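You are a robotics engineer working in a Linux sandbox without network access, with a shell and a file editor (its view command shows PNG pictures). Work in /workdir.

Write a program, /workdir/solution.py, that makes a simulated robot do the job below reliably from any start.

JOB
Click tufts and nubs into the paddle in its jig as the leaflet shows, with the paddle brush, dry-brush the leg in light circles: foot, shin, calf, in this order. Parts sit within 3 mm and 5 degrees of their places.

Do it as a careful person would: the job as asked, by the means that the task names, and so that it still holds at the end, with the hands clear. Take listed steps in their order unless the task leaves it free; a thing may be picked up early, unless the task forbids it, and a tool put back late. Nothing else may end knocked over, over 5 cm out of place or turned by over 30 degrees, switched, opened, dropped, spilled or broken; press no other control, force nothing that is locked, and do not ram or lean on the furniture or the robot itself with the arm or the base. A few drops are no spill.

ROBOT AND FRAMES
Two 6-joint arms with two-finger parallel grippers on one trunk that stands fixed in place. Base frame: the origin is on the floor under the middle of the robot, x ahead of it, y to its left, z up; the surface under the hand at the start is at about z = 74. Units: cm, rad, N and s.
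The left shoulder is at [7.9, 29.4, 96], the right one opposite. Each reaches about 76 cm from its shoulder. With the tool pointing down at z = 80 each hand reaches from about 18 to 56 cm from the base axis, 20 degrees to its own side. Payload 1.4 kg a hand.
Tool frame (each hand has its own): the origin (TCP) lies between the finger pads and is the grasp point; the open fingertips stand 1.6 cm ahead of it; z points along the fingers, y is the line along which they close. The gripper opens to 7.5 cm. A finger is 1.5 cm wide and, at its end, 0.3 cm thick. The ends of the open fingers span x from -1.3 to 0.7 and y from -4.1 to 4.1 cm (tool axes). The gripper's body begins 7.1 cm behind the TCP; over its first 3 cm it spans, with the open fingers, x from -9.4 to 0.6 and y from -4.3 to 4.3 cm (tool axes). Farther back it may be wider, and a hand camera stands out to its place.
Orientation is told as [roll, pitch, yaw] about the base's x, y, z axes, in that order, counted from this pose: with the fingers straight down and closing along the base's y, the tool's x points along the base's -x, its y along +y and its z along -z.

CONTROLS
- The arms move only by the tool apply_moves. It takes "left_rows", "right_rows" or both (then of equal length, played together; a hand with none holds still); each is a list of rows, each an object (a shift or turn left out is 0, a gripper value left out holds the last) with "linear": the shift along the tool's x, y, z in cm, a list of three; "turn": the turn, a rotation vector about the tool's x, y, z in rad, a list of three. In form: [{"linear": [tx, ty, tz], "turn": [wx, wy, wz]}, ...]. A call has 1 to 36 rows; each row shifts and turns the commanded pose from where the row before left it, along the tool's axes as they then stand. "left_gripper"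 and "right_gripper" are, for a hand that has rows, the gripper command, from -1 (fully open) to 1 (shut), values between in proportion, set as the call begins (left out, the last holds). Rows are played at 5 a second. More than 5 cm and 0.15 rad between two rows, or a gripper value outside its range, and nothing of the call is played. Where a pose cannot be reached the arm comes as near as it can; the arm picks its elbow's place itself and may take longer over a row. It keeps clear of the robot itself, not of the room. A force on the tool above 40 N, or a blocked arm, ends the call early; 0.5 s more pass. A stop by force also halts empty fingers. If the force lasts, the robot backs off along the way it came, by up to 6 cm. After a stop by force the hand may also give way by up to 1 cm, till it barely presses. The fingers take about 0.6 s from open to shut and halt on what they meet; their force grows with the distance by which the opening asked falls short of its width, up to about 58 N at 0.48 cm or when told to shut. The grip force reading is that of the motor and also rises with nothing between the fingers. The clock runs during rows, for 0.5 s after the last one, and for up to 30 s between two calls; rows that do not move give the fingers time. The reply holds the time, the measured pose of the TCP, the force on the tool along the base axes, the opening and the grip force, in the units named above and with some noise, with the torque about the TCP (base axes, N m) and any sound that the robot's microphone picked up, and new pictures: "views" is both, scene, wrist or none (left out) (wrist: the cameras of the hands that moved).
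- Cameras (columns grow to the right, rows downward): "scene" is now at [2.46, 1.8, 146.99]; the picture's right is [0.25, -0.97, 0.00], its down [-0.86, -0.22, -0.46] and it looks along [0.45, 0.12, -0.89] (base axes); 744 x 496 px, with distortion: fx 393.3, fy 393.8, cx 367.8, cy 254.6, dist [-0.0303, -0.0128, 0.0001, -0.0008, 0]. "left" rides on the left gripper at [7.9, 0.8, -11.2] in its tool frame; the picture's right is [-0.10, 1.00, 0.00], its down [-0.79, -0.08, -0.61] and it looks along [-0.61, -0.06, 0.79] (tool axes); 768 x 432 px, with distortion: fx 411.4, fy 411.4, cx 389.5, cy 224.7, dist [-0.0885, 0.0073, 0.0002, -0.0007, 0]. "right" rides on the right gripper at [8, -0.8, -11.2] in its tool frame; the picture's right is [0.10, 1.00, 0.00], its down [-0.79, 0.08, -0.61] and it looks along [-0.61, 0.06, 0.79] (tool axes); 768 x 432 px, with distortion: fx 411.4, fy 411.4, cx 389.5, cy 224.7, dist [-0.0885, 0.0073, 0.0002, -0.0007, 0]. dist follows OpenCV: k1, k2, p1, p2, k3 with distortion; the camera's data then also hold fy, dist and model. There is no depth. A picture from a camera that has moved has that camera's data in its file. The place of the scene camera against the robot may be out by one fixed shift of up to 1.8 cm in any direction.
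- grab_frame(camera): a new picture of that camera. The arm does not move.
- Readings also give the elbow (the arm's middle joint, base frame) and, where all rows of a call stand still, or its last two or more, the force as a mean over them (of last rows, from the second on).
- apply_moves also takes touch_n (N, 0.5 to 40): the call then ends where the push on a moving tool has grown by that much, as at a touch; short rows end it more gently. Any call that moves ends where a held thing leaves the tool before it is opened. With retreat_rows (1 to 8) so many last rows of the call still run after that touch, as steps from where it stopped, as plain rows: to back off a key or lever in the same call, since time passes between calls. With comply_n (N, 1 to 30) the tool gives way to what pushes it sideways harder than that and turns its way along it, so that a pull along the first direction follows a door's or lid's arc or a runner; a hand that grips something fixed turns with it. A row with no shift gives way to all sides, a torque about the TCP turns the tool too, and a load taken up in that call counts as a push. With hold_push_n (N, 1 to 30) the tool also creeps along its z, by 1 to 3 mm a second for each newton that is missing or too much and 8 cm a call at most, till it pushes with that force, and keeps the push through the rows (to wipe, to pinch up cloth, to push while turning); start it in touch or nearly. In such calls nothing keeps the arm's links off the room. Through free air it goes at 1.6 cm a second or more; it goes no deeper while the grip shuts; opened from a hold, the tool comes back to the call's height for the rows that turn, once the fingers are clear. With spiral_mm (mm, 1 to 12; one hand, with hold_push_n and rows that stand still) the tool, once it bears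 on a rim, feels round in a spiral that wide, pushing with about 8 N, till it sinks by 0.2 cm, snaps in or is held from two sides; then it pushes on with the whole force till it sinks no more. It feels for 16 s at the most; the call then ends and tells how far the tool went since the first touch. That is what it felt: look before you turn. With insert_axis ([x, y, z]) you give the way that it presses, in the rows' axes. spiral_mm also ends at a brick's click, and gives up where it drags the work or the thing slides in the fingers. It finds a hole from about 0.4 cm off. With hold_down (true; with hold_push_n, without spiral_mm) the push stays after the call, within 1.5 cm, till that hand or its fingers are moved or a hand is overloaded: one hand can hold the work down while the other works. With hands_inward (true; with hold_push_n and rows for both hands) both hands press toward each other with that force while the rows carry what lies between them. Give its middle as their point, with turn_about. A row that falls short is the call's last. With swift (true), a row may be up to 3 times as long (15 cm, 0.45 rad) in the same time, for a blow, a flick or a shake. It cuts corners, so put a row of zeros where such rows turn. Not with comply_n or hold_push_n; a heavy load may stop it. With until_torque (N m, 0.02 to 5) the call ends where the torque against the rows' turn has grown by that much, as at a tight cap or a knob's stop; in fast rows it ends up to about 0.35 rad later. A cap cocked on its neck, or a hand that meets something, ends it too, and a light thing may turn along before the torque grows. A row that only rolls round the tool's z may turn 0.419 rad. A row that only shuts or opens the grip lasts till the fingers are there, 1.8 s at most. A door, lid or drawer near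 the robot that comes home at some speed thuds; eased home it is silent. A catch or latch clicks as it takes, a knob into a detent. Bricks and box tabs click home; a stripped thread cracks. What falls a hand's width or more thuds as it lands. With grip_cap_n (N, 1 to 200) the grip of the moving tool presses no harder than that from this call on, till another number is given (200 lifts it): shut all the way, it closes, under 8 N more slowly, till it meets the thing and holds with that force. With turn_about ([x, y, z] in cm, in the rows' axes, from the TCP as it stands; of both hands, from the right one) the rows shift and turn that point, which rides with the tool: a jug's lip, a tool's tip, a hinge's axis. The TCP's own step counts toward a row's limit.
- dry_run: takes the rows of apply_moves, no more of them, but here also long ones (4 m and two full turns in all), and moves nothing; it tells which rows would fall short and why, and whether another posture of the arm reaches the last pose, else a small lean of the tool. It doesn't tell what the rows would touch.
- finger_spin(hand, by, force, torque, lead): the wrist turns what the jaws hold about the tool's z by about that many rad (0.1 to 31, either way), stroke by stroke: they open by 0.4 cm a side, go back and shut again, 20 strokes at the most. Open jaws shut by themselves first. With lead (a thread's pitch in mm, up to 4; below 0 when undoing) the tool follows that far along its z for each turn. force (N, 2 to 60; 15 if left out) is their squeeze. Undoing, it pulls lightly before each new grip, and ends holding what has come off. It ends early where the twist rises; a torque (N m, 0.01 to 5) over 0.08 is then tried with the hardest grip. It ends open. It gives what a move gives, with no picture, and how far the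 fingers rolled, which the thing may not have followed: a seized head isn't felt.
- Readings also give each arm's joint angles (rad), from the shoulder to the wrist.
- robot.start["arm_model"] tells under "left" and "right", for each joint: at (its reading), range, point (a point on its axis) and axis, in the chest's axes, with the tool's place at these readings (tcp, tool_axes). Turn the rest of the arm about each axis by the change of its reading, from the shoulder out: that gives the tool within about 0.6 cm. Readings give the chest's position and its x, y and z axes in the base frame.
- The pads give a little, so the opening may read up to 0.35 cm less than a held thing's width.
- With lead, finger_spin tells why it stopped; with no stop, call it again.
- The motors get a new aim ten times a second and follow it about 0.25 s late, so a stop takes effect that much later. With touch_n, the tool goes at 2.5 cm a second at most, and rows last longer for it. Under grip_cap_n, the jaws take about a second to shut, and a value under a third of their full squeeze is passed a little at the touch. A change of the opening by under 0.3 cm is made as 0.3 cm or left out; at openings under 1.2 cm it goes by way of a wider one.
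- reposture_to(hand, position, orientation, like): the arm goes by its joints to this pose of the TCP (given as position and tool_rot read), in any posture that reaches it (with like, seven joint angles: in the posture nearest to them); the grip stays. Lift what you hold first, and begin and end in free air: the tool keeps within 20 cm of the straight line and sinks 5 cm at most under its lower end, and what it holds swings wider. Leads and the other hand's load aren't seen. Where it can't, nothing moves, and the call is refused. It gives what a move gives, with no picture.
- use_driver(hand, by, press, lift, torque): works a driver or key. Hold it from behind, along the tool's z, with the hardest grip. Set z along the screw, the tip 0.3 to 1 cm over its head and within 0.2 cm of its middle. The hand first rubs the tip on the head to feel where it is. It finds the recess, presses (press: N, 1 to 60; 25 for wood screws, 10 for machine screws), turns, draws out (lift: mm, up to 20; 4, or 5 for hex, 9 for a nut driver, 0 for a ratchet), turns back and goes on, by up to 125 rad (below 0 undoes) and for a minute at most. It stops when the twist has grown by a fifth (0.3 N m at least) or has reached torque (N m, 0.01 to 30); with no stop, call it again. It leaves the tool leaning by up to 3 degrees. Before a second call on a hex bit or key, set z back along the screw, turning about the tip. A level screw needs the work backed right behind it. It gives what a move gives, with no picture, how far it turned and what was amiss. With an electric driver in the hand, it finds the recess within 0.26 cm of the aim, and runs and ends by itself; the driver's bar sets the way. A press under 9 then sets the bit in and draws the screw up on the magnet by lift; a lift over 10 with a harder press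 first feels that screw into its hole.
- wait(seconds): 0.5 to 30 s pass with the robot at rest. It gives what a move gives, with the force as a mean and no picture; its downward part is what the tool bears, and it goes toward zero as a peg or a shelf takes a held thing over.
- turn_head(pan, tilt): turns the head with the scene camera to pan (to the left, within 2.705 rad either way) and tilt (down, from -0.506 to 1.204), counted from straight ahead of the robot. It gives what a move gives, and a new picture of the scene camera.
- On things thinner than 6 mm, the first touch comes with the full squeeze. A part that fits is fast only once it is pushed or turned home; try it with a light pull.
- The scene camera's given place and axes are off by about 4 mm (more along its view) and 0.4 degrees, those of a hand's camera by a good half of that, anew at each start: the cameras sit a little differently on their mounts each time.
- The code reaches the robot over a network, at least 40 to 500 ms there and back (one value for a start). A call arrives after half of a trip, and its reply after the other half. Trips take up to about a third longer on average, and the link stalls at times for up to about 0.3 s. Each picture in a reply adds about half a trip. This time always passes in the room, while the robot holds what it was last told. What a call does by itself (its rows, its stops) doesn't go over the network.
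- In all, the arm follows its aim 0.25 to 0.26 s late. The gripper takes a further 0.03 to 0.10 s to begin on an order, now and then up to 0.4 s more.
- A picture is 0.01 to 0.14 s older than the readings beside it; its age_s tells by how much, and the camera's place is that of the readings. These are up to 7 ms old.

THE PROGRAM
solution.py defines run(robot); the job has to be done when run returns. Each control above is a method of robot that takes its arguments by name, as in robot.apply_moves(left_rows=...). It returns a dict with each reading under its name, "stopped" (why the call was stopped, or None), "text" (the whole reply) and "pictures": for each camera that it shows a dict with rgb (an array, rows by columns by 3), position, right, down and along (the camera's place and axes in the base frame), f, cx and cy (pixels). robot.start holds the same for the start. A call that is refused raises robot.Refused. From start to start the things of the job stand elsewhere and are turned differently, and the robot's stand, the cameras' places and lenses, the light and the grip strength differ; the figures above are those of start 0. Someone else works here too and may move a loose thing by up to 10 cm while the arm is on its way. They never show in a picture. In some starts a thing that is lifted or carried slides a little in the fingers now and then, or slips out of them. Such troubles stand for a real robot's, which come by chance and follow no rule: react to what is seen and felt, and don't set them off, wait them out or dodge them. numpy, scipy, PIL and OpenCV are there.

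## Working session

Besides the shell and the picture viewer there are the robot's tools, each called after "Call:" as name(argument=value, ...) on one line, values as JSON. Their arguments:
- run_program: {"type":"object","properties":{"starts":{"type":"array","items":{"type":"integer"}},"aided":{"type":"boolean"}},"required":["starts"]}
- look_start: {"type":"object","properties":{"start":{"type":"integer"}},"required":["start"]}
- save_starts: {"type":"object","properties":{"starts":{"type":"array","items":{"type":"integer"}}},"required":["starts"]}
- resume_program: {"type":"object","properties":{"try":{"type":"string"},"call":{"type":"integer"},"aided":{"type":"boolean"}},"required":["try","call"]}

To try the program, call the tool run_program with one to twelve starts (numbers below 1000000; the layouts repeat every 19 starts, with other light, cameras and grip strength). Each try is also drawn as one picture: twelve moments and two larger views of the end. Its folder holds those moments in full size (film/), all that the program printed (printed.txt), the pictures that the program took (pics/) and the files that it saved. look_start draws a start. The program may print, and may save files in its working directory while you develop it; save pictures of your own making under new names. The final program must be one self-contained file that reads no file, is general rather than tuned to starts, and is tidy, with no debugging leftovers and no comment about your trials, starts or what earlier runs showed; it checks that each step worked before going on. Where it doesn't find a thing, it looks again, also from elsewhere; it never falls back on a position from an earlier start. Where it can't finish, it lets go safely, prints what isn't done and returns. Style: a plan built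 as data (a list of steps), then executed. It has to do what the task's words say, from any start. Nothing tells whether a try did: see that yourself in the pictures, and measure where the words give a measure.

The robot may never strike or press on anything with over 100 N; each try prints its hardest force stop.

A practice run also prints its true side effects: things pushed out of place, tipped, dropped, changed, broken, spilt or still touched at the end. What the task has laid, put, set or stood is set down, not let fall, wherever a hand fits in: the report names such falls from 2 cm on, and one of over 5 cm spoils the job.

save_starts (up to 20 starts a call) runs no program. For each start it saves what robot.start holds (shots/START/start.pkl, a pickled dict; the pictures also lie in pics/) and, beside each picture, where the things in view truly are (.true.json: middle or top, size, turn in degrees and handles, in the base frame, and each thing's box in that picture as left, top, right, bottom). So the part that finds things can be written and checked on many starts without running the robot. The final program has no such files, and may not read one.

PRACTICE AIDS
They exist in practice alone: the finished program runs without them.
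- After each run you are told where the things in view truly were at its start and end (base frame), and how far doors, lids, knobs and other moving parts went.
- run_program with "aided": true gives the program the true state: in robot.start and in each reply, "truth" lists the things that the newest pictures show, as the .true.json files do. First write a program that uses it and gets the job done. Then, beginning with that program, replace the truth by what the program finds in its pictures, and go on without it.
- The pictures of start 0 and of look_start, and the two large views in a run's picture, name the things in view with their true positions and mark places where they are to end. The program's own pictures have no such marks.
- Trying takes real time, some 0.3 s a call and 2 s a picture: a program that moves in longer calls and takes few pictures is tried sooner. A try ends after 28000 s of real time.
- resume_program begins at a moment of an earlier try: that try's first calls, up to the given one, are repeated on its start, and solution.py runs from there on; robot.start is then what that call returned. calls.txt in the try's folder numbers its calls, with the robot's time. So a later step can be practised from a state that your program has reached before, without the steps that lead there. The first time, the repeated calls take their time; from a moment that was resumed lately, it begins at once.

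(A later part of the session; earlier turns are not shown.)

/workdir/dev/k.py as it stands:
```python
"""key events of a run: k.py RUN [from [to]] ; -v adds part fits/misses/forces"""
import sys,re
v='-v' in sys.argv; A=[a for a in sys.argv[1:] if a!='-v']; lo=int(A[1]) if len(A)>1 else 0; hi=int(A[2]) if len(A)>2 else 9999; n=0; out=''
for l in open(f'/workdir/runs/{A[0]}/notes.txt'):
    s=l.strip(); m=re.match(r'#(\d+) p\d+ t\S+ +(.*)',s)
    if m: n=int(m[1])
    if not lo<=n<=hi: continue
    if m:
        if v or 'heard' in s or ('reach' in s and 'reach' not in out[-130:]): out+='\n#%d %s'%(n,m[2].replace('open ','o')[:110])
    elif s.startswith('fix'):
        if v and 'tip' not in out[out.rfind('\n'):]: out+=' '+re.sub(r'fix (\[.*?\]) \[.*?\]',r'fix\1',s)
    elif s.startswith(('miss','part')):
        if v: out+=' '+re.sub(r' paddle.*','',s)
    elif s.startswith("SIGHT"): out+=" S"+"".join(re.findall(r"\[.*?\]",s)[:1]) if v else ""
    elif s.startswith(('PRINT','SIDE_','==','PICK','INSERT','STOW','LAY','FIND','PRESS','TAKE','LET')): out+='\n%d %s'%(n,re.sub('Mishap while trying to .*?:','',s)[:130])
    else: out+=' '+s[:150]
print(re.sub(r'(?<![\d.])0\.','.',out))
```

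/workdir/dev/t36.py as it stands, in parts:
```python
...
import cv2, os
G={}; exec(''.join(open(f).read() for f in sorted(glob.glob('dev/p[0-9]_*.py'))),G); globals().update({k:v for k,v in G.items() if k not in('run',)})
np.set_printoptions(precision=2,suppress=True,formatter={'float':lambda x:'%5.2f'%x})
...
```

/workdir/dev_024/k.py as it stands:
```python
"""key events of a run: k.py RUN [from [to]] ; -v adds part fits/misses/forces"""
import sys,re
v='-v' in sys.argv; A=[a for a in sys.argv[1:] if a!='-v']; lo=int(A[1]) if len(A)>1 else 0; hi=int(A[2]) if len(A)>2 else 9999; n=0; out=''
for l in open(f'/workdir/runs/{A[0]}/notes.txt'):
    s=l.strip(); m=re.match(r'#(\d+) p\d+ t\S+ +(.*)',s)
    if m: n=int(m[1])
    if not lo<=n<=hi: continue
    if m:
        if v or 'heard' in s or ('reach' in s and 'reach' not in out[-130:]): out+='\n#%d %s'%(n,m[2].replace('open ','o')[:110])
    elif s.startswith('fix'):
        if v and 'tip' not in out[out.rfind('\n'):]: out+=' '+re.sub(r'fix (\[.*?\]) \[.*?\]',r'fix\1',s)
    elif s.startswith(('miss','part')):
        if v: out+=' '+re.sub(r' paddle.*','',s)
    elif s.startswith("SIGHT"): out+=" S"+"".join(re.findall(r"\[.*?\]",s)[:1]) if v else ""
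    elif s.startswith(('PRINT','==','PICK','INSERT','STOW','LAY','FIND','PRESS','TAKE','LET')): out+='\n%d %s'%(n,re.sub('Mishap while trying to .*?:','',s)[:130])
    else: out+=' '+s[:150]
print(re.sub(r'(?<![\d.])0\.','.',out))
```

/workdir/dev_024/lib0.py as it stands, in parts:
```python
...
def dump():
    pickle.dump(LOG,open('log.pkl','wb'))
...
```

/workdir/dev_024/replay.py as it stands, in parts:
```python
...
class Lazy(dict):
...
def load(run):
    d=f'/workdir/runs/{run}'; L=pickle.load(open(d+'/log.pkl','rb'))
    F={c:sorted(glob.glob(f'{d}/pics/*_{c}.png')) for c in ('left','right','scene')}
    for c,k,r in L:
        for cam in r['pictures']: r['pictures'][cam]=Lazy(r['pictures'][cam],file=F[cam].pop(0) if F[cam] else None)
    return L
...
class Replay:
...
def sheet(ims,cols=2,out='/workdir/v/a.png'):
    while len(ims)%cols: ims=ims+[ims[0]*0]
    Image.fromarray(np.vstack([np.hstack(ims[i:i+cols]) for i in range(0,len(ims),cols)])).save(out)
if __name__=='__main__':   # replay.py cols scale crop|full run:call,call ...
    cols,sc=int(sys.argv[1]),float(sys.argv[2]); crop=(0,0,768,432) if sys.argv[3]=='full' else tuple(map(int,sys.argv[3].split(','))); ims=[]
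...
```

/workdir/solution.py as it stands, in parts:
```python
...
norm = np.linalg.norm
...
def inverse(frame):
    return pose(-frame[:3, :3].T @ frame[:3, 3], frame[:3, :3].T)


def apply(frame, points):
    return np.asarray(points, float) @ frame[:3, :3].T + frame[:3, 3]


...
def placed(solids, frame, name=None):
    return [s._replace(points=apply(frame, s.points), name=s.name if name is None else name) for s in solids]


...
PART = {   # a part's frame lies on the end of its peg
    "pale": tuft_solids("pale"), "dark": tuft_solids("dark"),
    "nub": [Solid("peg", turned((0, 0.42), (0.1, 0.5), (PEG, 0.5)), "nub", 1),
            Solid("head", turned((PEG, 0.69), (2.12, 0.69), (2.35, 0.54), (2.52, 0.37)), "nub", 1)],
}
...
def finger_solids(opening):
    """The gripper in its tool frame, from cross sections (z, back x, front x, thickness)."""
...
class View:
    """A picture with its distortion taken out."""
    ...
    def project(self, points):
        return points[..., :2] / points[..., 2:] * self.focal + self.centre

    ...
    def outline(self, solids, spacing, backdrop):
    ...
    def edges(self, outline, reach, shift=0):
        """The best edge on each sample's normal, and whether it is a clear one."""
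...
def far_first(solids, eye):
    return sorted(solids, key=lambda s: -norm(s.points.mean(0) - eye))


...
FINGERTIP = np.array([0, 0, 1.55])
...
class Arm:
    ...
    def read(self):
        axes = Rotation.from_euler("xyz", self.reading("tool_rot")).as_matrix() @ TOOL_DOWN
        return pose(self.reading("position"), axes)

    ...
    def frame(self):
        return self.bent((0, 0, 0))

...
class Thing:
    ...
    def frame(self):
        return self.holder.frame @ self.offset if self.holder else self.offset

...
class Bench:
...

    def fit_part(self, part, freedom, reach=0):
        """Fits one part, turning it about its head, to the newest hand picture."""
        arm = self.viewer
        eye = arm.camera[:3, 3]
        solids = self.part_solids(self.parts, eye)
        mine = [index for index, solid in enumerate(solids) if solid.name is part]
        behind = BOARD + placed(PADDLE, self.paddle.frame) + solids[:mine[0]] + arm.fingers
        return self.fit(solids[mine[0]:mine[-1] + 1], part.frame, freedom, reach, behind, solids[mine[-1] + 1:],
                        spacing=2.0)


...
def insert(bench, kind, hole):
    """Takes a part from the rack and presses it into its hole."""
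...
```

Call:
run_program(starts=[0,1,2,8,15,17], aided=true)

```text
start 0: the program ran to its end; ended at 143 s after 56 calls; force stops 0; side effects: none; picture: runs/025_start0/film.png
truly, at the start (base frame, cm): massage nub middle [32.0, -7.2, 77.2], turned -90.0 degrees; massage nub middle [39.5, -12.7, 77.2], turned -90.0 degrees; massage nub middle [47.0, 3.8, 77.2], turned -90.0 degrees; pale bristle tuft middle [32.0, 3.8, 77.5], turned -90.0 degrees; dark bristle tuft middle [39.5, -1.7, 77.5], turned -90.0 degrees; pale bristle tuft middle [47.0, -12.7, 77.5], turned -90.0 degrees; dark bristle tuft middle [32.0, -12.7, 77.5], turned -90.0 degrees; pale bristle tuft middle [39.5, -7.2, 77.5], turned -90.0 degrees; dark bristle tuft middle [47.0, -7.2, 77.5], turned -90.0 degrees; pale bristle tuft middle [47.0, -1.7, 77.5], turned -90.0 degrees; dark bristle tuft middle [32.0, -1.7, 77.5], turned -90.0 degrees; pale bristle tuft middle [39.5, 3.8, 77.5], turned -90.0 degrees; paddle brush middle [39.3, 15.3, 77.4], turned -90.0 degrees; practice leg middle [39.5, 44.3, 77.3], turned -90.0 degrees; brush work board middle [39.5, 23.8, 75.7], turned -90.0 degrees; purple face cloth middle [30.3, -36.5, 76.8], its own corners [[32.5, -25.3, 74.3], [36.1, -37.0, 74.5], [26.8, -48.0, 74.3], [36.6, -34.8, 78.6]], 21% lying open
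truly, at the end (base frame, cm): massage nub middle [48.7, 15.3, 78.8], turned -54.0 degrees; massage nub middle [39.5, -12.7, 77.2], turned -90.0 degrees; massage nub middle [47.0, 3.8, 77.2], turned -90.0 degrees; pale bristle tuft middle [51.4, 15.3, 79.1], turned 2.0 degrees; dark bristle tuft middle [39.5, -1.7, 77.5], turned -90.0 degrees; pale bristle tuft middle [47.0, -12.7, 77.5], turned -90.0 degrees; dark bristle tuft middle [32.0, -12.7, 77.5], turned -90.0 degrees; pale bristle tuft middle [39.5, -7.2, 77.5], turned -90.0 degrees; dark bristle tuft middle [47.0, -7.2, 77.5], turned -90.0 degrees; pale bristle tuft middle [47.0, -1.7, 77.5], turned -90.0 degrees; dark bristle tuft middle [50.1, 13.4, 79.1], turned -67.0 degrees; pale bristle tuft middle [39.5, 3.8, 77.5], turned -90.0 degrees; paddle brush middle [39.5, 15.3, 77.4], turned -90.0 degrees; practice leg middle [39.5, 44.3, 77.3], turned -90.0 degrees; purple face cloth middle [30.3, -36.5, 76.8], its own corners [[32.5, -25.3, 74.3], [36.1, -37.0, 74.5], [26.8, -48.0, 74.3], [36.6, -34.8, 78.6]], 21% lying open; rose soap pack middle [27.5, -59.5, 75.4], turned -87.0 degrees
Done.

start 1: the program ran to its end; ended at 372 s after 145 calls; force stops 0; side effects: none; picture: runs/025_start1/film.png
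truly, at the start (base frame, cm): massage nub middle [42.0, -2.2, 77.2], turned -90.0 degrees; massage nub middle [49.5, -7.7, 77.2], turned -90.0 degrees; massage nub middle [57.0, 8.8, 77.2], turned -90.0 degrees; pale bristle tuft middle [42.0, 8.8, 77.5], turned -90.0 degrees; dark bristle tuft middle [49.5, 3.3, 77.5], turned -90.0 degrees; pale bristle tuft middle [57.0, -7.7, 77.5], turned -90.0 degrees; dark bristle tuft middle [42.0, -7.7, 77.5], turned -90.0 degrees; pale bristle tuft middle [49.5, -2.2, 77.5], turned -90.0 degrees; dark bristle tuft middle [57.0, -2.2, 77.5], turned -90.0 degrees; pale bristle tuft middle [57.0, 3.3, 77.5], turned -90.0 degrees; dark bristle tuft middle [42.0, 3.3, 77.5], turned -90.0 degrees; pale bristle tuft middle [49.5, 8.8, 77.5], turned -90.0 degrees; paddle brush middle [49.3, 20.3, 77.4], turned -90.0 degrees; practice leg middle [49.5, 49.3, 77.3], turned -90.0 degrees; brush work board middle [49.5, 28.8, 75.7], turned -90.0 degrees; purple face cloth middle [40.2, -31.6, 76.8], its own corners [[42.5, -20.3, 74.3], [46.1, -32.0, 74.5], [36.8, -43.0, 74.3], [46.6, -29.8, 78.6]], 21% lying open
truly, at the end (base frame, cm): massage nub middle [42.0, -2.2, 77.2], turned -90.0 degrees; massage nub middle [49.5, -7.7, 77.2], turned -90.0 degrees; massage nub middle [58.9, 20.2, 78.8], turned -80.0 degrees; pale bristle tuft middle [42.0, 8.8, 77.5], turned -90.0 degrees; dark bristle tuft middle [49.5, 3.3, 77.5], turned -90.0 degrees; pale bristle tuft middle [61.6, 20.2, 79.1], turned -21.0 degrees; dark bristle tuft middle [42.0, -7.7, 77.5], turned -90.0 degrees; pale bristle tuft middle [49.5, -2.2, 77.5], turned -90.0 degrees; dark bristle tuft middle [60.2, 18.4, 79.1], turned -78.0 degrees; pale bristle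 tuft middle [57.1, 8.8, 77.5], turned -91.0 degrees; dark bristle tuft middle [42.0, 3.3, 77.5], turned -90.0 degrees; pale bristle tuft middle [49.5, 8.8, 77.5], turned -90.0 degrees; paddle brush middle [49.7, 20.4, 77.4], turned -91.0 degrees; practice leg middle [49.5, 49.3, 77.3], turned -90.0 degrees; rose soap pack middle [37.5, -54.5, 75.4], turned -87.0 degrees; purple face cloth middle [40.2, -31.6, 76.8], its own corners [[42.5, -20.3, 74.3], [46.1, -32.0, 74.5], [36.8, -43.0, 74.3], [46.6, -29.8, 78.6]], 21% lying open
Mishap while trying to click a dark part into the first right hole: the part sits askew in the fingers.
Mishap while trying to click a pale part into the tip hole: the part sits askew in the fingers.
Mishap while trying to click a pale part into the tip hole: the part sits askew in the fingers.
Done.

start 2: the program ran to its end; ended at 594 s after 258 calls; force stops 0; side effects: none; picture: runs/025_start2/film.png
truly, at the start (base frame, cm): massage nub middle [42.0, -17.2, 77.2], turned -90.0 degrees; massage nub middle [49.5, -22.7, 77.2], turned -90.0 degrees; massage nub middle [57.0, -6.2, 77.2], turned -90.0 degrees; pale bristle tuft middle [42.0, -6.2, 77.5], turned -90.0 degrees; dark bristle tuft middle [49.5, -11.7, 77.5], turned -90.0 degrees; pale bristle tuft middle [57.0, -22.7, 77.5], turned -90.0 degrees; dark bristle tuft middle [42.0, -22.7, 77.5], turned -90.0 degrees; pale bristle tuft middle [49.5, -17.2, 77.5], turned -90.0 degrees; dark bristle tuft middle [57.0, -17.2, 77.5], turned -90.0 degrees; pale bristle tuft middle [57.0, -11.7, 77.5], turned -90.0 degrees; dark bristle tuft middle [42.0, -11.7, 77.5], turned -90.0 degrees; pale bristle tuft middle [49.5, -6.2, 77.5], turned -90.0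 degrees; paddle brush middle [49.3, 5.3, 77.4], turned -90.0 degrees; practice leg middle [49.5, 34.3, 77.3], turned -90.0 degrees; purple face cloth middle [40.3, -46.5, 76.8], its own corners [[42.5, -35.3, 74.3], [46.1, -47.0, 74.5], [36.8, -57.9, 74.3], [46.6, -44.8, 78.6]], 21% lying open; brush work board middle [49.5, 13.8, 75.7], turned -90.0 degrees
truly, at the end (base frame, cm): massage nub middle [58.9, 5.2, 78.8], turned -69.0 degrees; massage nub middle [49.5, -22.7, 77.2], turned -90.0 degrees; massage nub middle [57.0, -6.2, 77.2], turned -90.0 degrees; pale bristle tuft middle [42.0, -6.2, 77.5], turned -90.0 degrees; dark bristle tuft middle [60.1, 3.3, 79.1], turned -89.0 degrees; pale bristle tuft middle [57.0, -22.7, 77.5], turned -90.0 degrees; dark bristle tuft middle [42.0, -22.7, 77.5], turned -90.0 degrees; pale bristle tuft middle [61.6, 5.1, 79.1], turned -90.0 degrees; dark bristle tuft middle [57.0, -17.2, 77.5], turned -90.0 degrees; pale bristle tuft middle [57.0, -11.7, 77.5], turned -90.0 degrees; dark bristle tuft middle [42.0, -11.7, 77.5], turned -90.0 degrees; pale bristle tuft middle [49.5, -6.2, 77.5], turned -90.0 degrees; paddle brush middle [49.6, 5.8, 77.4], turned -93.0 degrees; practice leg middle [49.5, 34.3, 77.3], turned -90.0 degrees; purple face cloth middle [40.3, -46.5, 76.8], its own corners [[42.5, -35.3, 74.3], [46.1, -47.0, 74.5], [36.8, -57.9, 74.3], [46.6, -44.8, 78.6]], 21% lying open; rose soap pack middle [37.5, -69.5, 75.4], turned -87.0 degrees
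Mishap while trying to click a nub part into the middle far hole: the part sits askew in the fingers.
Mishap while trying to click a pale part into the tip hole: the part sits askew in the fingers.
Mishap while trying to click a pale part into the tip hole: the part sits askew in the fingers.
Mishap while trying to click a pale part into the tip hole: the part sits askew in the fingers.
Mishap while trying to click a pale part into the tip hole: the part is not to be seen from the side.
Done.

start 8: the program ran to its end; ended at 146 s after 70 calls; force stops 0; side effects: none; picture: runs/025_start8/film.png
truly, at the start (base frame, cm): massage nub middle [37.0, 2.8, 77.2], turned -90.0 degrees; massage nub middle [44.5, -2.7, 77.2], turned -90.0 degrees; massage nub middle [52.0, 13.8, 77.2], turned -90.0 degrees; pale bristle tuft middle [37.0, 13.8, 77.5], turned -90.0 degrees; dark bristle tuft middle [44.5, 8.3, 77.5], turned -90.0 degrees; pale bristle tuft middle [52.0, -2.7, 77.5], turned -90.0 degrees; dark bristle tuft middle [37.0, -2.7, 77.5], turned -90.0 degrees; pale bristle tuft middle [44.5, 2.8, 77.5], turned -90.0 degrees; dark bristle tuft middle [52.0, 2.8, 77.5], turned -90.0 degrees; pale bristle tuft middle [52.0, 8.3, 77.5], turned -90.0 degrees; dark bristle tuft middle [37.0, 8.3, 77.5], turned -90.0 degrees; pale bristle tuft middle [44.5, 13.8, 77.5], turned -90.0 degrees; paddle brush middle [44.3, 25.3, 77.4], turned -90.0 degrees; practice leg middle [44.5, 54.3, 77.3], turned -90.0 degrees; rose soap pack middle [32.5, -49.5, 75.4], turned -87.0 degrees; brush work board middle [44.5, 33.8, 75.7], turned -90.0 degrees
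truly, at the end (base frame, cm): massage nub middle [53.9, 25.3, 78.8], turned -55.0 degrees; massage nub middle [44.5, -2.7, 77.2], turned -90.0 degrees; massage nub middle [52.0, 13.8, 77.2], turned -90.0 degrees; pale bristle tuft middle [56.6, 25.3, 79.1], turned -18.0 degrees; dark bristle tuft middle [44.5, 8.3, 77.5], turned -90.0 degrees; pale bristle tuft middle [52.0, -2.7, 77.5], turned -90.0 degrees; dark bristle tuft middle [37.0, -2.7, 77.5], turned -90.0 degrees; pale bristle tuft middle [44.5, 2.8, 77.5], turned -90.0 degrees; dark bristle tuft middle [52.0, 2.8, 77.5], turned -90.0 degrees; pale bristle tuft middle [52.0, 8.3, 77.5], turned -90.0 degrees; dark bristle tuft middle [55.3, 23.4, 79.1], turned -64.0 degrees; pale bristle tuft middle [44.5, 13.8, 77.5], turned -90.0 degrees; paddle brush middle [44.7, 25.4, 77.4], turned -91.0 degrees; practice leg middle [44.5, 54.3, 77.3], turned -90.0 degrees; rose soap pack middle [32.5, -49.5, 75.4], turned -87.0 degrees; foot cream pot middle [32.0, -60.8, 75.9], turned -80.0 degrees
Done.

start 15: the program ran to its end; ended at 143 s after 68 calls; force stops 0; side effects: none; picture: runs/025_start15/film.png
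truly, at the start (base frame, cm): massage nub middle [37.0, -7.2, 77.2], turned -90.0 degrees; massage nub middle [44.5, -12.7, 77.2], turned -90.0 degrees; massage nub middle [52.0, 3.8, 77.2], turned -90.0 degrees; pale bristle tuft middle [37.0, 3.8, 77.5], turned -90.0 degrees; dark bristle tuft middle [44.5, -1.7, 77.5], turned -90.0 degrees; pale bristle tuft middle [52.0, -12.7, 77.5], turned -90.0 degrees; dark bristle tuft middle [37.0, -12.7, 77.5], turned -90.0 degrees; pale bristle tuft middle [44.5, -7.2, 77.5], turned -90.0 degrees; dark bristle tuft middle [52.0, -7.2, 77.5], turned -90.0 degrees; pale bristle tuft middle [52.0, -1.7, 77.5], turned -90.0 degrees; dark bristle tuft middle [37.0, -1.7, 77.5], turned -90.0 degrees; pale bristle tuft middle [44.5, 3.8, 77.5], turned -90.0 degrees; paddle brush middle [44.3, 15.3, 77.4], turned -90.0 degrees; practice leg middle [44.5, 44.3, 77.3], turned -90.0 degrees; brush work board middle [44.5, 23.8, 75.7], turned -90.0 degrees; purple face cloth middle [35.2, -36.6, 76.8], its own corners [[37.5, -25.3, 74.3], [41.1, -37.0, 74.5], [31.8, -48.0, 74.3], [41.6, -34.8, 78.6]], 21% lying open
truly, at the end (base frame, cm): massage nub middle [53.8, 15.2, 78.8], turned -56.0 degrees; massage nub middle [44.5, -12.7, 77.2], turned -90.0 degrees; massage nub middle [52.0, 3.8, 77.2], turned -90.0 degrees; pale bristle tuft middle [56.5, 15.2, 79.1], turned -28.0 degrees; dark bristle tuft middle [44.5, -1.7, 77.5], turned -90.0 degrees; pale bristle tuft middle [52.0, -12.7, 77.5], turned -90.0 degrees; dark bristle tuft middle [37.0, -12.7, 77.5], turned -90.0 degrees; pale bristle tuft middle [44.5, -7.2, 77.5], turned -90.0 degrees; dark bristle tuft middle [52.0, -7.2, 77.5], turned -90.0 degrees; pale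 bristle tuft middle [52.0, -1.7, 77.5], turned -90.0 degrees; dark bristle tuft middle [55.1, 13.4, 79.1], turned -73.0 degrees; pale bristle tuft middle [44.5, 3.8, 77.5], turned -90.0 degrees; paddle brush middle [44.6, 15.2, 77.4], turned -90.0 degrees; practice leg middle [44.5, 44.3, 77.3], turned -90.0 degrees; purple face cloth middle [35.2, -36.6, 76.8], its own corners [[37.5, -25.3, 74.3], [41.1, -37.0, 74.5], [31.8, -48.0, 74.3], [41.6, -34.8, 78.6]], 21% lying open; rose soap pack middle [32.5, -59.5, 75.4], turned -87.0 degrees
Done.

start 17: the program ran to its end; ended at 274 s after 117 calls; force stops 0; side effects: none; picture: runs/025_start17/film.png
truly, at the start (base frame, cm): massage nub middle [37.0, -12.2, 77.2], turned -90.0 degrees; massage nub middle [44.5, -17.7, 77.2], turned -90.0 degrees; massage nub middle [52.0, -1.2, 77.2], turned -90.0 degrees; pale bristle tuft middle [37.0, -1.2, 77.5], turned -90.0 degrees; dark bristle tuft middle [44.5, -6.7, 77.5], turned -90.0 degrees; pale bristle tuft middle [52.0, -17.7, 77.5], turned -90.0 degrees; dark bristle tuft middle [37.0, -17.7, 77.5], turned -90.0 degrees; pale bristle tuft middle [44.5, -12.2, 77.5], turned -90.0 degrees; dark bristle tuft middle [52.0, -12.2, 77.5], turned -90.0 degrees; pale bristle tuft middle [52.0, -6.7, 77.5], turned -90.0 degrees; dark bristle tuft middle [37.0, -6.7, 77.5], turned -90.0 degrees; pale bristle tuft middle [44.5, -1.2, 77.5], turned -90.0 degrees; paddle brush middle [44.3, 10.3, 77.4], turned -90.0 degrees; practice leg middle [41.1, 39.1, 77.3], turned -78.0 degrees; brush work board middle [44.5, 18.8, 75.7], turned -90.0 degrees; purple face cloth middle [35.3, -41.5, 76.8], its own corners [[37.5, -30.3, 74.3], [41.1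, -42.0, 74.5], [31.8, -53.0, 74.3], [41.6, -39.8, 78.6]], 21% lying open
truly, at the end (base frame, cm): massage nub middle [53.8, 10.3, 78.8], turned -59.0 degrees; massage nub middle [44.5, -17.7, 77.2], turned -90.0 degrees; massage nub middle [52.0, -1.2, 77.2], turned -90.0 degrees; pale bristle tuft middle [56.5, 10.3, 79.1], turned -80.0 degrees; dark bristle tuft middle [44.5, -6.7, 77.5], turned -90.0 degrees; pale bristle tuft middle [52.0, -17.7, 77.5], turned -90.0 degrees; dark bristle tuft middle [55.2, 8.5, 79.1], turned -63.0 degrees; pale bristle tuft middle [37.0, -12.3, 77.5], turned -96.0 degrees; dark bristle tuft middle [52.0, -12.2, 77.5], turned -90.0 degrees; pale bristle tuft middle [52.0, -6.7, 77.5], turned -90.0 degrees; dark bristle tuft middle [37.0, -6.8, 77.5], turned -95.0 degrees; pale bristle tuft middle [44.5, -1.2, 77.5], turned -90.0 degrees; paddle brush middle [44.6, 10.2, 77.4], turned -89.0 degrees; practice leg middle [41.1, 39.1, 77.3], turned -78.0 degrees; purple face cloth middle [35.3, -41.5, 76.8], its own corners [[37.5, -30.3, 74.3], [41.1, -42.0, 74.5], [31.8, -53.0, 74.3], [41.6, -39.8, 78.6]], 21% lying open; rose soap pack middle [32.5, -64.5, 75.4], turned -87.0 degrees
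Mishap while trying to click a dark part into the first right hole: the part sits askew in the fingers.
Mishap while trying to click a dark part into the first right hole: the part sits askew in the fingers.
Mishap while trying to click a pale part into the tip hole: the part sits askew in the fingers.
Done.
```

```bash
cd /workdir; for s in 0 1 2 8 15 17; do echo "--- $s"; python3 dev/k.py 025_start$s 9 | grep -v -E "== |FIND_PART$" | cut -c1-260; done
```

```text
--- 0

9 PICK left nub [-14.30 -22.50 75.90] [-.00 .28 1.40] SWING .3
14 INSERT 78.2 [1.99 .08 80.47] [-.01 .26]
#19 L6 o1.23 F[-4.2, 1.9, 23.5] heard: snap
22 PICK left dark [-14.30 -17.00 75.90] [.00 .28 1.80] SWING .5
27 INSERT 78.2 [3.33 -1.71 81.20] [-.13 .27]
#33 L6 o1.57 F[-4.4, 2.1, 22.5] heard: snap
36 PICK left pale [-14.30 -11.50 75.90] [.00 .28 1.80] SWING -.3
41 INSERT 78.2 [4.79 -.26 81.25] [1.13 .29]
42 SIDE_VIEW SIDE [.47 -.01 -.22 .54 9.97 -.32] TRUE pale bristle tuft [.62 -.09 -.53] 9 mine 9.52
#52 L7 o1.61 F[-2.7, -1.1, 21.9] heard: snap
56 PRINT Done.
--- 1

9 PICK left nub [.70 -11.50 75.90] [.00 .34 1.40] SWING .3
14 INSERT 78.2 [1.81 .13 80.27] [.01 .32]
#22 L8 o1.23 F[-3.9, .1, 26.3] heard: snap
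25 PICK left dark [.70 -22.50 75.90] [.00 .52 1.80] SWING .3
31 INSERT 78.2 [3.05 -1.52 81.08] [-.38 .50]
34 SIDE_VIEW SIDE [-.06 .01 -.21 .10 -8.65 -.07] TRUE dark bristle tuft [.38 -.22 -.43] 13 mine 2.19
38 PRINT  the part sits askew in the fingers. RECOVER
41 STOW
41 INSERT 76.6 [.37 -11.39 79.40] [.00 .45]
49 FIND_PART FOUND [.73 -11.53 77.55] [.00 -.00 1.00] TRUE dark bristle tuft [.48 -.28 .04] 2 mine .0
53 PICK left dark [.73 -11.53 75.90] [.00 .34 1.80]
56 INSERT 78.2 [3.65 -1.79 81.45] [-.25 .31]
#64 L8 o1.61 F[.8, .8, 18.8] heard: snap
67 PICK left pale [.70 -17.00 75.90] [.00 .43 1.80] SWING -.25
72 INSERT 78.2 [4.84 -.35 81.60] [.63 .44]
73 SIDE_VIEW SIDE [.78 -.02 -.43 .34 13.69 -.22] TRUE pale bristle tuft [.26 .02 .02] 27 mine 21.82
77 PRINT  the part sits askew in the fingers. RECOVER
80 STOW
80 INSERT 76.6 [.70 -11.43 80.08] [-.00 .55]
90 FIND_PART FOUND [.76 -11.51 77.55] [-.00 .00 1.00] TRUE pale bristle tuft [.54 -.27 .01] 0 mine .0
94 PICK left pale [.70 -28.00 75.90] [.00 .64 1.80]
100 INSERT 78.2 [4.76 -.69 80.84] [1.01 .61]
102 SIDE_VIEW SIDE [-.08 -.00 .17 -.07 1.05 .26] TRUE pale bristle tuft [.34 .07 .06] 19 mine 18.61
106 PRINT  the part sits askew in the fingers. RECOVER
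109 STOW
109 INSERT 76.6 [.40 -16.83 79.59] [-.00 .45]
119 FIND_PART FOUND [.78 -17.02 77.55] [.00 .00 1.00] TRUE pale bristle tuft [.58 -.21 .01] 0 mine .0
123 PICK left pale [.78 -17.02 75.90] [.00 .43 1.80]
129 INSERT 78.2 [4.84 -.38 80.87] [.63 .42]
#141 L11 o1.61 F[-.5, -.5, 21.3] heard: snap
145 PRINT Done.
--- 2

9 PICK left nub [-14.30 -22.50 75.90] [.00 .52 1.40] SWING .7
14 INSERT 78.2 [1.63 .28 80.28] [-.00 .50]
21 SIDE_VIEW SIDE [-.16 -.01 .16 .14 -13.53 -.08] TRUE massage nub [-.60 .24 -.18] 12 mine 2.58
25 PRINT  the part sits askew in the fingers. RECOVER
28 STOW
28 INSERT 76.6 [-14.82 -21.84 78.94] [.00 .55]
29 SIDE_VIEW SIDE [.00 .01 -.09 -.04 6.29 -.03] TRUE massage nub [-.46 .08 .07] 12 mine 4.12
43 FIND_PART FOUND [-14.28 -22.53 77.20] [-.00 -.00 1.00] TRUE massage nub [-.45 .21 .16] 1 mine .0
47 PICK left nub [-14.28 -22.53 75.90] [.00 .52 1.40]
52 INSERT 78.2 [1.60 .23 80.06] [-.00 .50]
#57 L10 o1.24 F[-6.3, 2.7, 22.7] heard: snap
60 PICK left dark [-6.80 -17.00 75.90] [.00 .55 1.80] SWING -.25
65 INSERT 78.2 [3.23 -1.64 81.12] [-.25 .54]
66 SIDE_VIEW SIDE [.44 .02 -.38 -.23 10.62 .17] TRUE dark bristle tuft [-.48 -.06 -.09] 23 mine 24.3
73 SIDE_VIEW SIDE [-.02 -.00 -.04 .09 -3.67 -.15] TRUE dark bristle tuft [-.69 .32 -.17] 24 mine 19.71
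80 SIDE_VIEW SIDE [-.06 -.01 .10 .04 -4.36 -.10] TRUE dark bristle tuft [-.65 .02 -.17] 24 mine 16.05
94 PRESS_HOME
104 PRESS_HOME
#112 L16 o.00 F[-6.6, 3.0, 28.6] heard: snap
114 PICK left pale [-6.80 -22.50 75.90] [.00 .70 1.80] SWING .5
122 INSERT 78.2 [4.82 .41 81.02] [-.38 .68]
130 SIDE_VIEW SIDE [-.23 -.03 .33 .44 -5.87 -.30] TRUE pale bristle tuft [-.87 .15 -.38] 17 mine 14.36
134 PRINT  the part sits askew in the fingers. RECOVER
137 STOW
137 INSERT 76.6 [-14.83 -21.77 79.61] [-.00 .55]
144 FIND_PART FOUND [-14.26 -22.54 77.55] [.00 .00 1.00] TRUE pale bristle tuft [-.44 .26 .10] 0 mine .0
148 PICK left pale [-14.26 -22.54 75.90] [-.00 .61 1.80]
153 INSERT 78.2 [4.94 .37 81.13] [-.39 .61]
158 SIDE_VIEW SIDE [-.08 -.01 .05 -.24 -3.70 .40] TRUE pale bristle tuft [-.62 .12 -.44] 18 mine 13.44
162 PRINT  the part sits askew in the fingers. RECOVER
165 STOW
165 INSERT 76.6 [-14.66 -21.93 79.59] [-.00 .55]
176 FIND_PART FOUND [-14.32 -22.54 77.55] [-.00 -.00 1.00] TRUE pale bristle tuft [-.46 .26 .10] 0 mine .0
180 PICK left pale [-14.32 -22.54 75.90] [.00 .61 1.80]
185 INSERT 78.2 [5.02 .42 81.09] [-.38 .62]
190 SIDE_VIEW SIDE [-.09 -.02 .03 -.09 -5.54 -.01] TRUE pale bristle tuft [-.61 -.01 -.56] 17 mine 11.68
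194 PRINT  the part sits askew in the fingers. RECOVER
197 STOW
197 INSERT 76.6 [-14.59 -21.93 79.55] [-.00 .55]
208 FIND_PART FOUND [-14.26 -22.56 77.55] [-.00 .00 1.00] TRUE pale bristle tuft [-.44 .19 .11] 0 mine .0
212 PICK left pale [-14.26 -22.56 75.90] [.00 .61 1.80]
217 INSERT 78.2 [5.02 .18 81.18] [-.25 .61]
221 SIDE_VIEW
224 PRINT  the part is not to be seen from the side. RECOVER
227 STOW
227 INSERT 76.6 [-14.56 -22.15 79.68] [-.00 .55]
234 FIND_PART FOUND [-14.25 -22.49 77.55] [-.00 -.00 1.00] TRUE pale bristle tuft [-.45 .23 .11] 0 mine .0
238 PICK left pale [-14.25 -22.49 75.90] [.00 .61 1.80]
244 INSERT 78.2 [4.98 .30 80.87] [-.37 .61]
#254 L11 o1.61 F[-4.5, 4.2, 24.0] heard: snap
258 PRINT Done.
--- 8

9 PICK left nub [-14.30 -22.50 75.90] [.00 .28 1.40] SWING -.7
14 INSERT 78.2 [1.98 .03 80.40] [-.00 .25]
#20 L6 o1.23 F[-4.1, .1, 23.4] heard: snap
23 PICK left dark [-14.30 -17.00 75.90] [.00 .28 1.80] SWING -.25
28 INSERT 78.2 [3.32 -1.72 81.38] [-.38 .28]
29 SIDE_VIEW SIDE [.45 .00 -.42 -.11 1.88 .07] TRUE dark bristle tuft [-.26 -.25 -.56] 10 mine .39
45 PRESS_HOME
#51 L7 o.00 F[-.9, .2, 22.1] heard: snap
53 PICK left pale [-14.30 -11.50 75.90] [.00 .28 1.80] SWING .2
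58 INSERT 78.2 [5.10 -.42 81.27] [.88 .28]
#66 L7 o1.62 F[-.9, -.3, 21.8] heard: snap
70 PRINT Done.
--- 15

9 PICK left nub [-14.30 -22.50 75.90] [-.00 .28 1.40] SWING .7
14 INSERT 78.2 [1.87 .12 80.41] [.00 .27]
#19 L7 o1.22 F[-.8, .5, 21.7] heard: snap
22 PICK left dark [-14.30 -17.00 75.90] [.00 .28 1.80] SWING -.25
27 INSERT 78.2 [3.35 -1.71 81.24] [-.12 .26]
28 SIDE_VIEW SIDE [.24 -.01 -.25 .20 -1.42 -.03] TRUE dark bristle tuft [2.79 -1.31 -1.46] 6 mine 2.82
44 PRESS_HOME
#50 L7 o.00 F[-5.5, 1.6, 22.6] heard: snap
52 PICK left pale [-14.30 -11.50 75.90] [.00 .28 1.80] SWING .3
57 INSERT 78.2 [5.16 -.21 81.36] [.62 .29]
#64 L7 o1.59 F[-5.6, 1.8, 17.1] heard: snap
68 PRINT Done.
--- 17

9 PICK left nub [-14.30 -22.50 75.90] [-.00 .28 1.40] SWING .3
14 INSERT 78.2 [1.90 .14 80.35] [.00 .26]
#20 L7 o1.22 F[-4.6, 1.6, 21.9] heard: snap
23 PICK left dark [-14.30 -17.00 75.90] [-.00 .28 1.80] SWING -.5
28 INSERT 78.2 [3.37 -1.81 81.27] [.00 .27]
29 SIDE_VIEW SIDE [1.71 .03 -1.66 -.37 46.45 .24] TRUE dark bristle tuft [.06 -.43 -.67] 23 mine 46.2
33 PRINT  the part sits askew in the fingers. RECOVER
36 STOW
36 INSERT 76.6 [-13.99 -17.11 79.40] [.70 .75]
40 SIDE_VIEW SIDE [-.57 -.05 .93 .34 -26.98 -.53] TRUE dark bristle tuft [-.39 .16 -.47] 22 mine 15.77
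44 PRINT  the part sits askew in the fingers. RECOVER
47 STOW
47 INSERT 76.6 [-14.05 -17.32 79.56] [.00 .45]
54 FIND_PART FOUND [-14.24 -17.07 77.55] [.00 .00 1.00] TRUE dark bristle tuft [1.03 -.65 -.16] 0 mine .0
58 PICK left dark [-14.30 -28.00 75.90] [.00 .43 1.80]
64 INSERT 78.2 [3.13 -1.54 81.17] [-.13 .45]
#70 L9 o1.65 F[-3.5, 1.6, 22.0] heard: snap
73 PICK left pale [-6.80 -22.50 75.90] [.00 .43 1.80] SWING .3
78 INSERT 78.2 [4.90 -.33 81.37] [1.01 .43]
84 SIDE_VIEW SIDE [-.03 -.02 .07 .70 -3.05 -.28] TRUE pale bristle tuft [-.12 .28 -.31] 9 mine 4.4
88 PRINT  the part sits askew in the fingers. RECOVER
91 STOW
91 INSERT 76.6 [-14.25 -22.63 79.90] [.00 .30]
98 FIND_PART FOUND [-14.28 -22.55 77.55] [.00 -.00 1.00] TRUE pale bristle tuft [1.02 -.57 -.13] 0 mine .0
102 PICK left pale [-14.30 -11.50 75.90] [.00 .31 1.80]
107 INSERT 78.2 [4.84 .19 81.60] [-.25 .31]
#113 L8 o1.58 F[.6, 1.0, 19.2] heard: snap
117 PRINT Done.
```

```bash
cd /workdir; cat > dev/sv_collect.py <<'EOF'
"""collect side views: sv_collect.py RUNID -> dev/sv_RUNID.pkl"""
import sys; sys.path.insert(0,'dev')
from replay import *
from multiprocessing import Pool
def one(run):
    G={}; exec(compile(open(f'runs/{run}/solution.py').read(),'s','exec'),G); D=[]; G['_print']=lambda *a:0
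    op=G['park']
    def park(b,a):
        f=sys._getframe(1)
        if f.f_code.co_name=='view_from_side':
            l=f.f_locals; arm,part=l['arm'],l['part']
            D.append(dict(run=run,call=R.i,pic=dict(b.link.reply['pictures'][a.side]),camera=a.camera,tool=arm.frame,opening=arm.opening,kind=part.kind,offset=part.offset,other=a.frame,eye=arm.eye,own=dict(R.L[R.i+2][2]['pictures'].get(arm.side,{})),truth=b.link.reply.get('truth'),base=arm.base,read=arm.read,
               fit_tool=l['tool'],fit_part=l['best'].frame@G['inverse'](l['head']),sup=(l['hand'].support,l['best'].support)))
        return op(b,a)
    G['park']=park
    R=Replay(load(run),9999)
    try: G['run'](R)
    except Stop: pass
    return D
if __name__=='__main__':
    import cv2; cv2.setNumThreads(1)
    pickle.dump(sum(Pool(2).map(one,[d[5:] for d in sorted(glob.glob(f'runs/{sys.argv[1]}_start*'))],1),[]),open(f'dev/sv_{sys.argv[1]}.pkl','wb'))
EOF
OMP_NUM_THREADS=1 OPENBLAS_NUM_THREADS=1 python3 dev/sv_collect.py 025
cat > dev/sv_show.py <<'EOF'
import sys; sys.path.insert(0,'dev')
from replay import *
exec(''.join(open(f).read() for f in sorted(glob.glob('dev/p[0-9]_*.py'))))
np.set_printoptions(precision=2,suppress=True,linewidth=160)
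def show(d,tool,part,label,s=3,w=60,h=65):
    v=View(Lazy(d['pic'])); back=inverse(d['camera']); eye=d['camera'][:3,3]
    F=placed(far_first(finger_solids(d['opening']),apply(inverse(tool),eye)*(0,9,0)),tool)
    o=v.outline(placed(F[:2]+far_first(placed(PART[d['kind']],part),eye)+F[2:],back),2.5,'board'); t,c=v.edges(o,2)
    im=cv2.resize(v.rgb,None,fx=s,fy=s,interpolation=cv2.INTER_CUBIC)
    for p,q,k in zip(o.pixels,t,c): cv2.circle(im,tuple(np.round((p+.5)*s-.5).astype(int).tolist()),1,(0,255,0) if k and norm(p-q)<1.5 else (255,0,0),-1)
    x,y=(v.project(apply(back@tool,FINGERTIP))*s).astype(int); im=np.ascontiguousarray(im[y-h*s:y+h*s,x-w*s:x+w*s][::-1,::-1]); cv2.putText(im,label,(3,14),0,.5,(255,255,0),1); return im
if __name__=='__main__':
    D=pickle.load(open(f'dev/sv_{sys.argv[1]}.pkl','rb'))
    sheet([show(d,d['fit_tool'],d['fit_part'],'%s:%d %.2f %.2f'%(d['run'][9:],d['call'],*d['sup'])) for d in D],6)
EOF
python3 dev/sv_show.py 025
```

```text
(no output)
```

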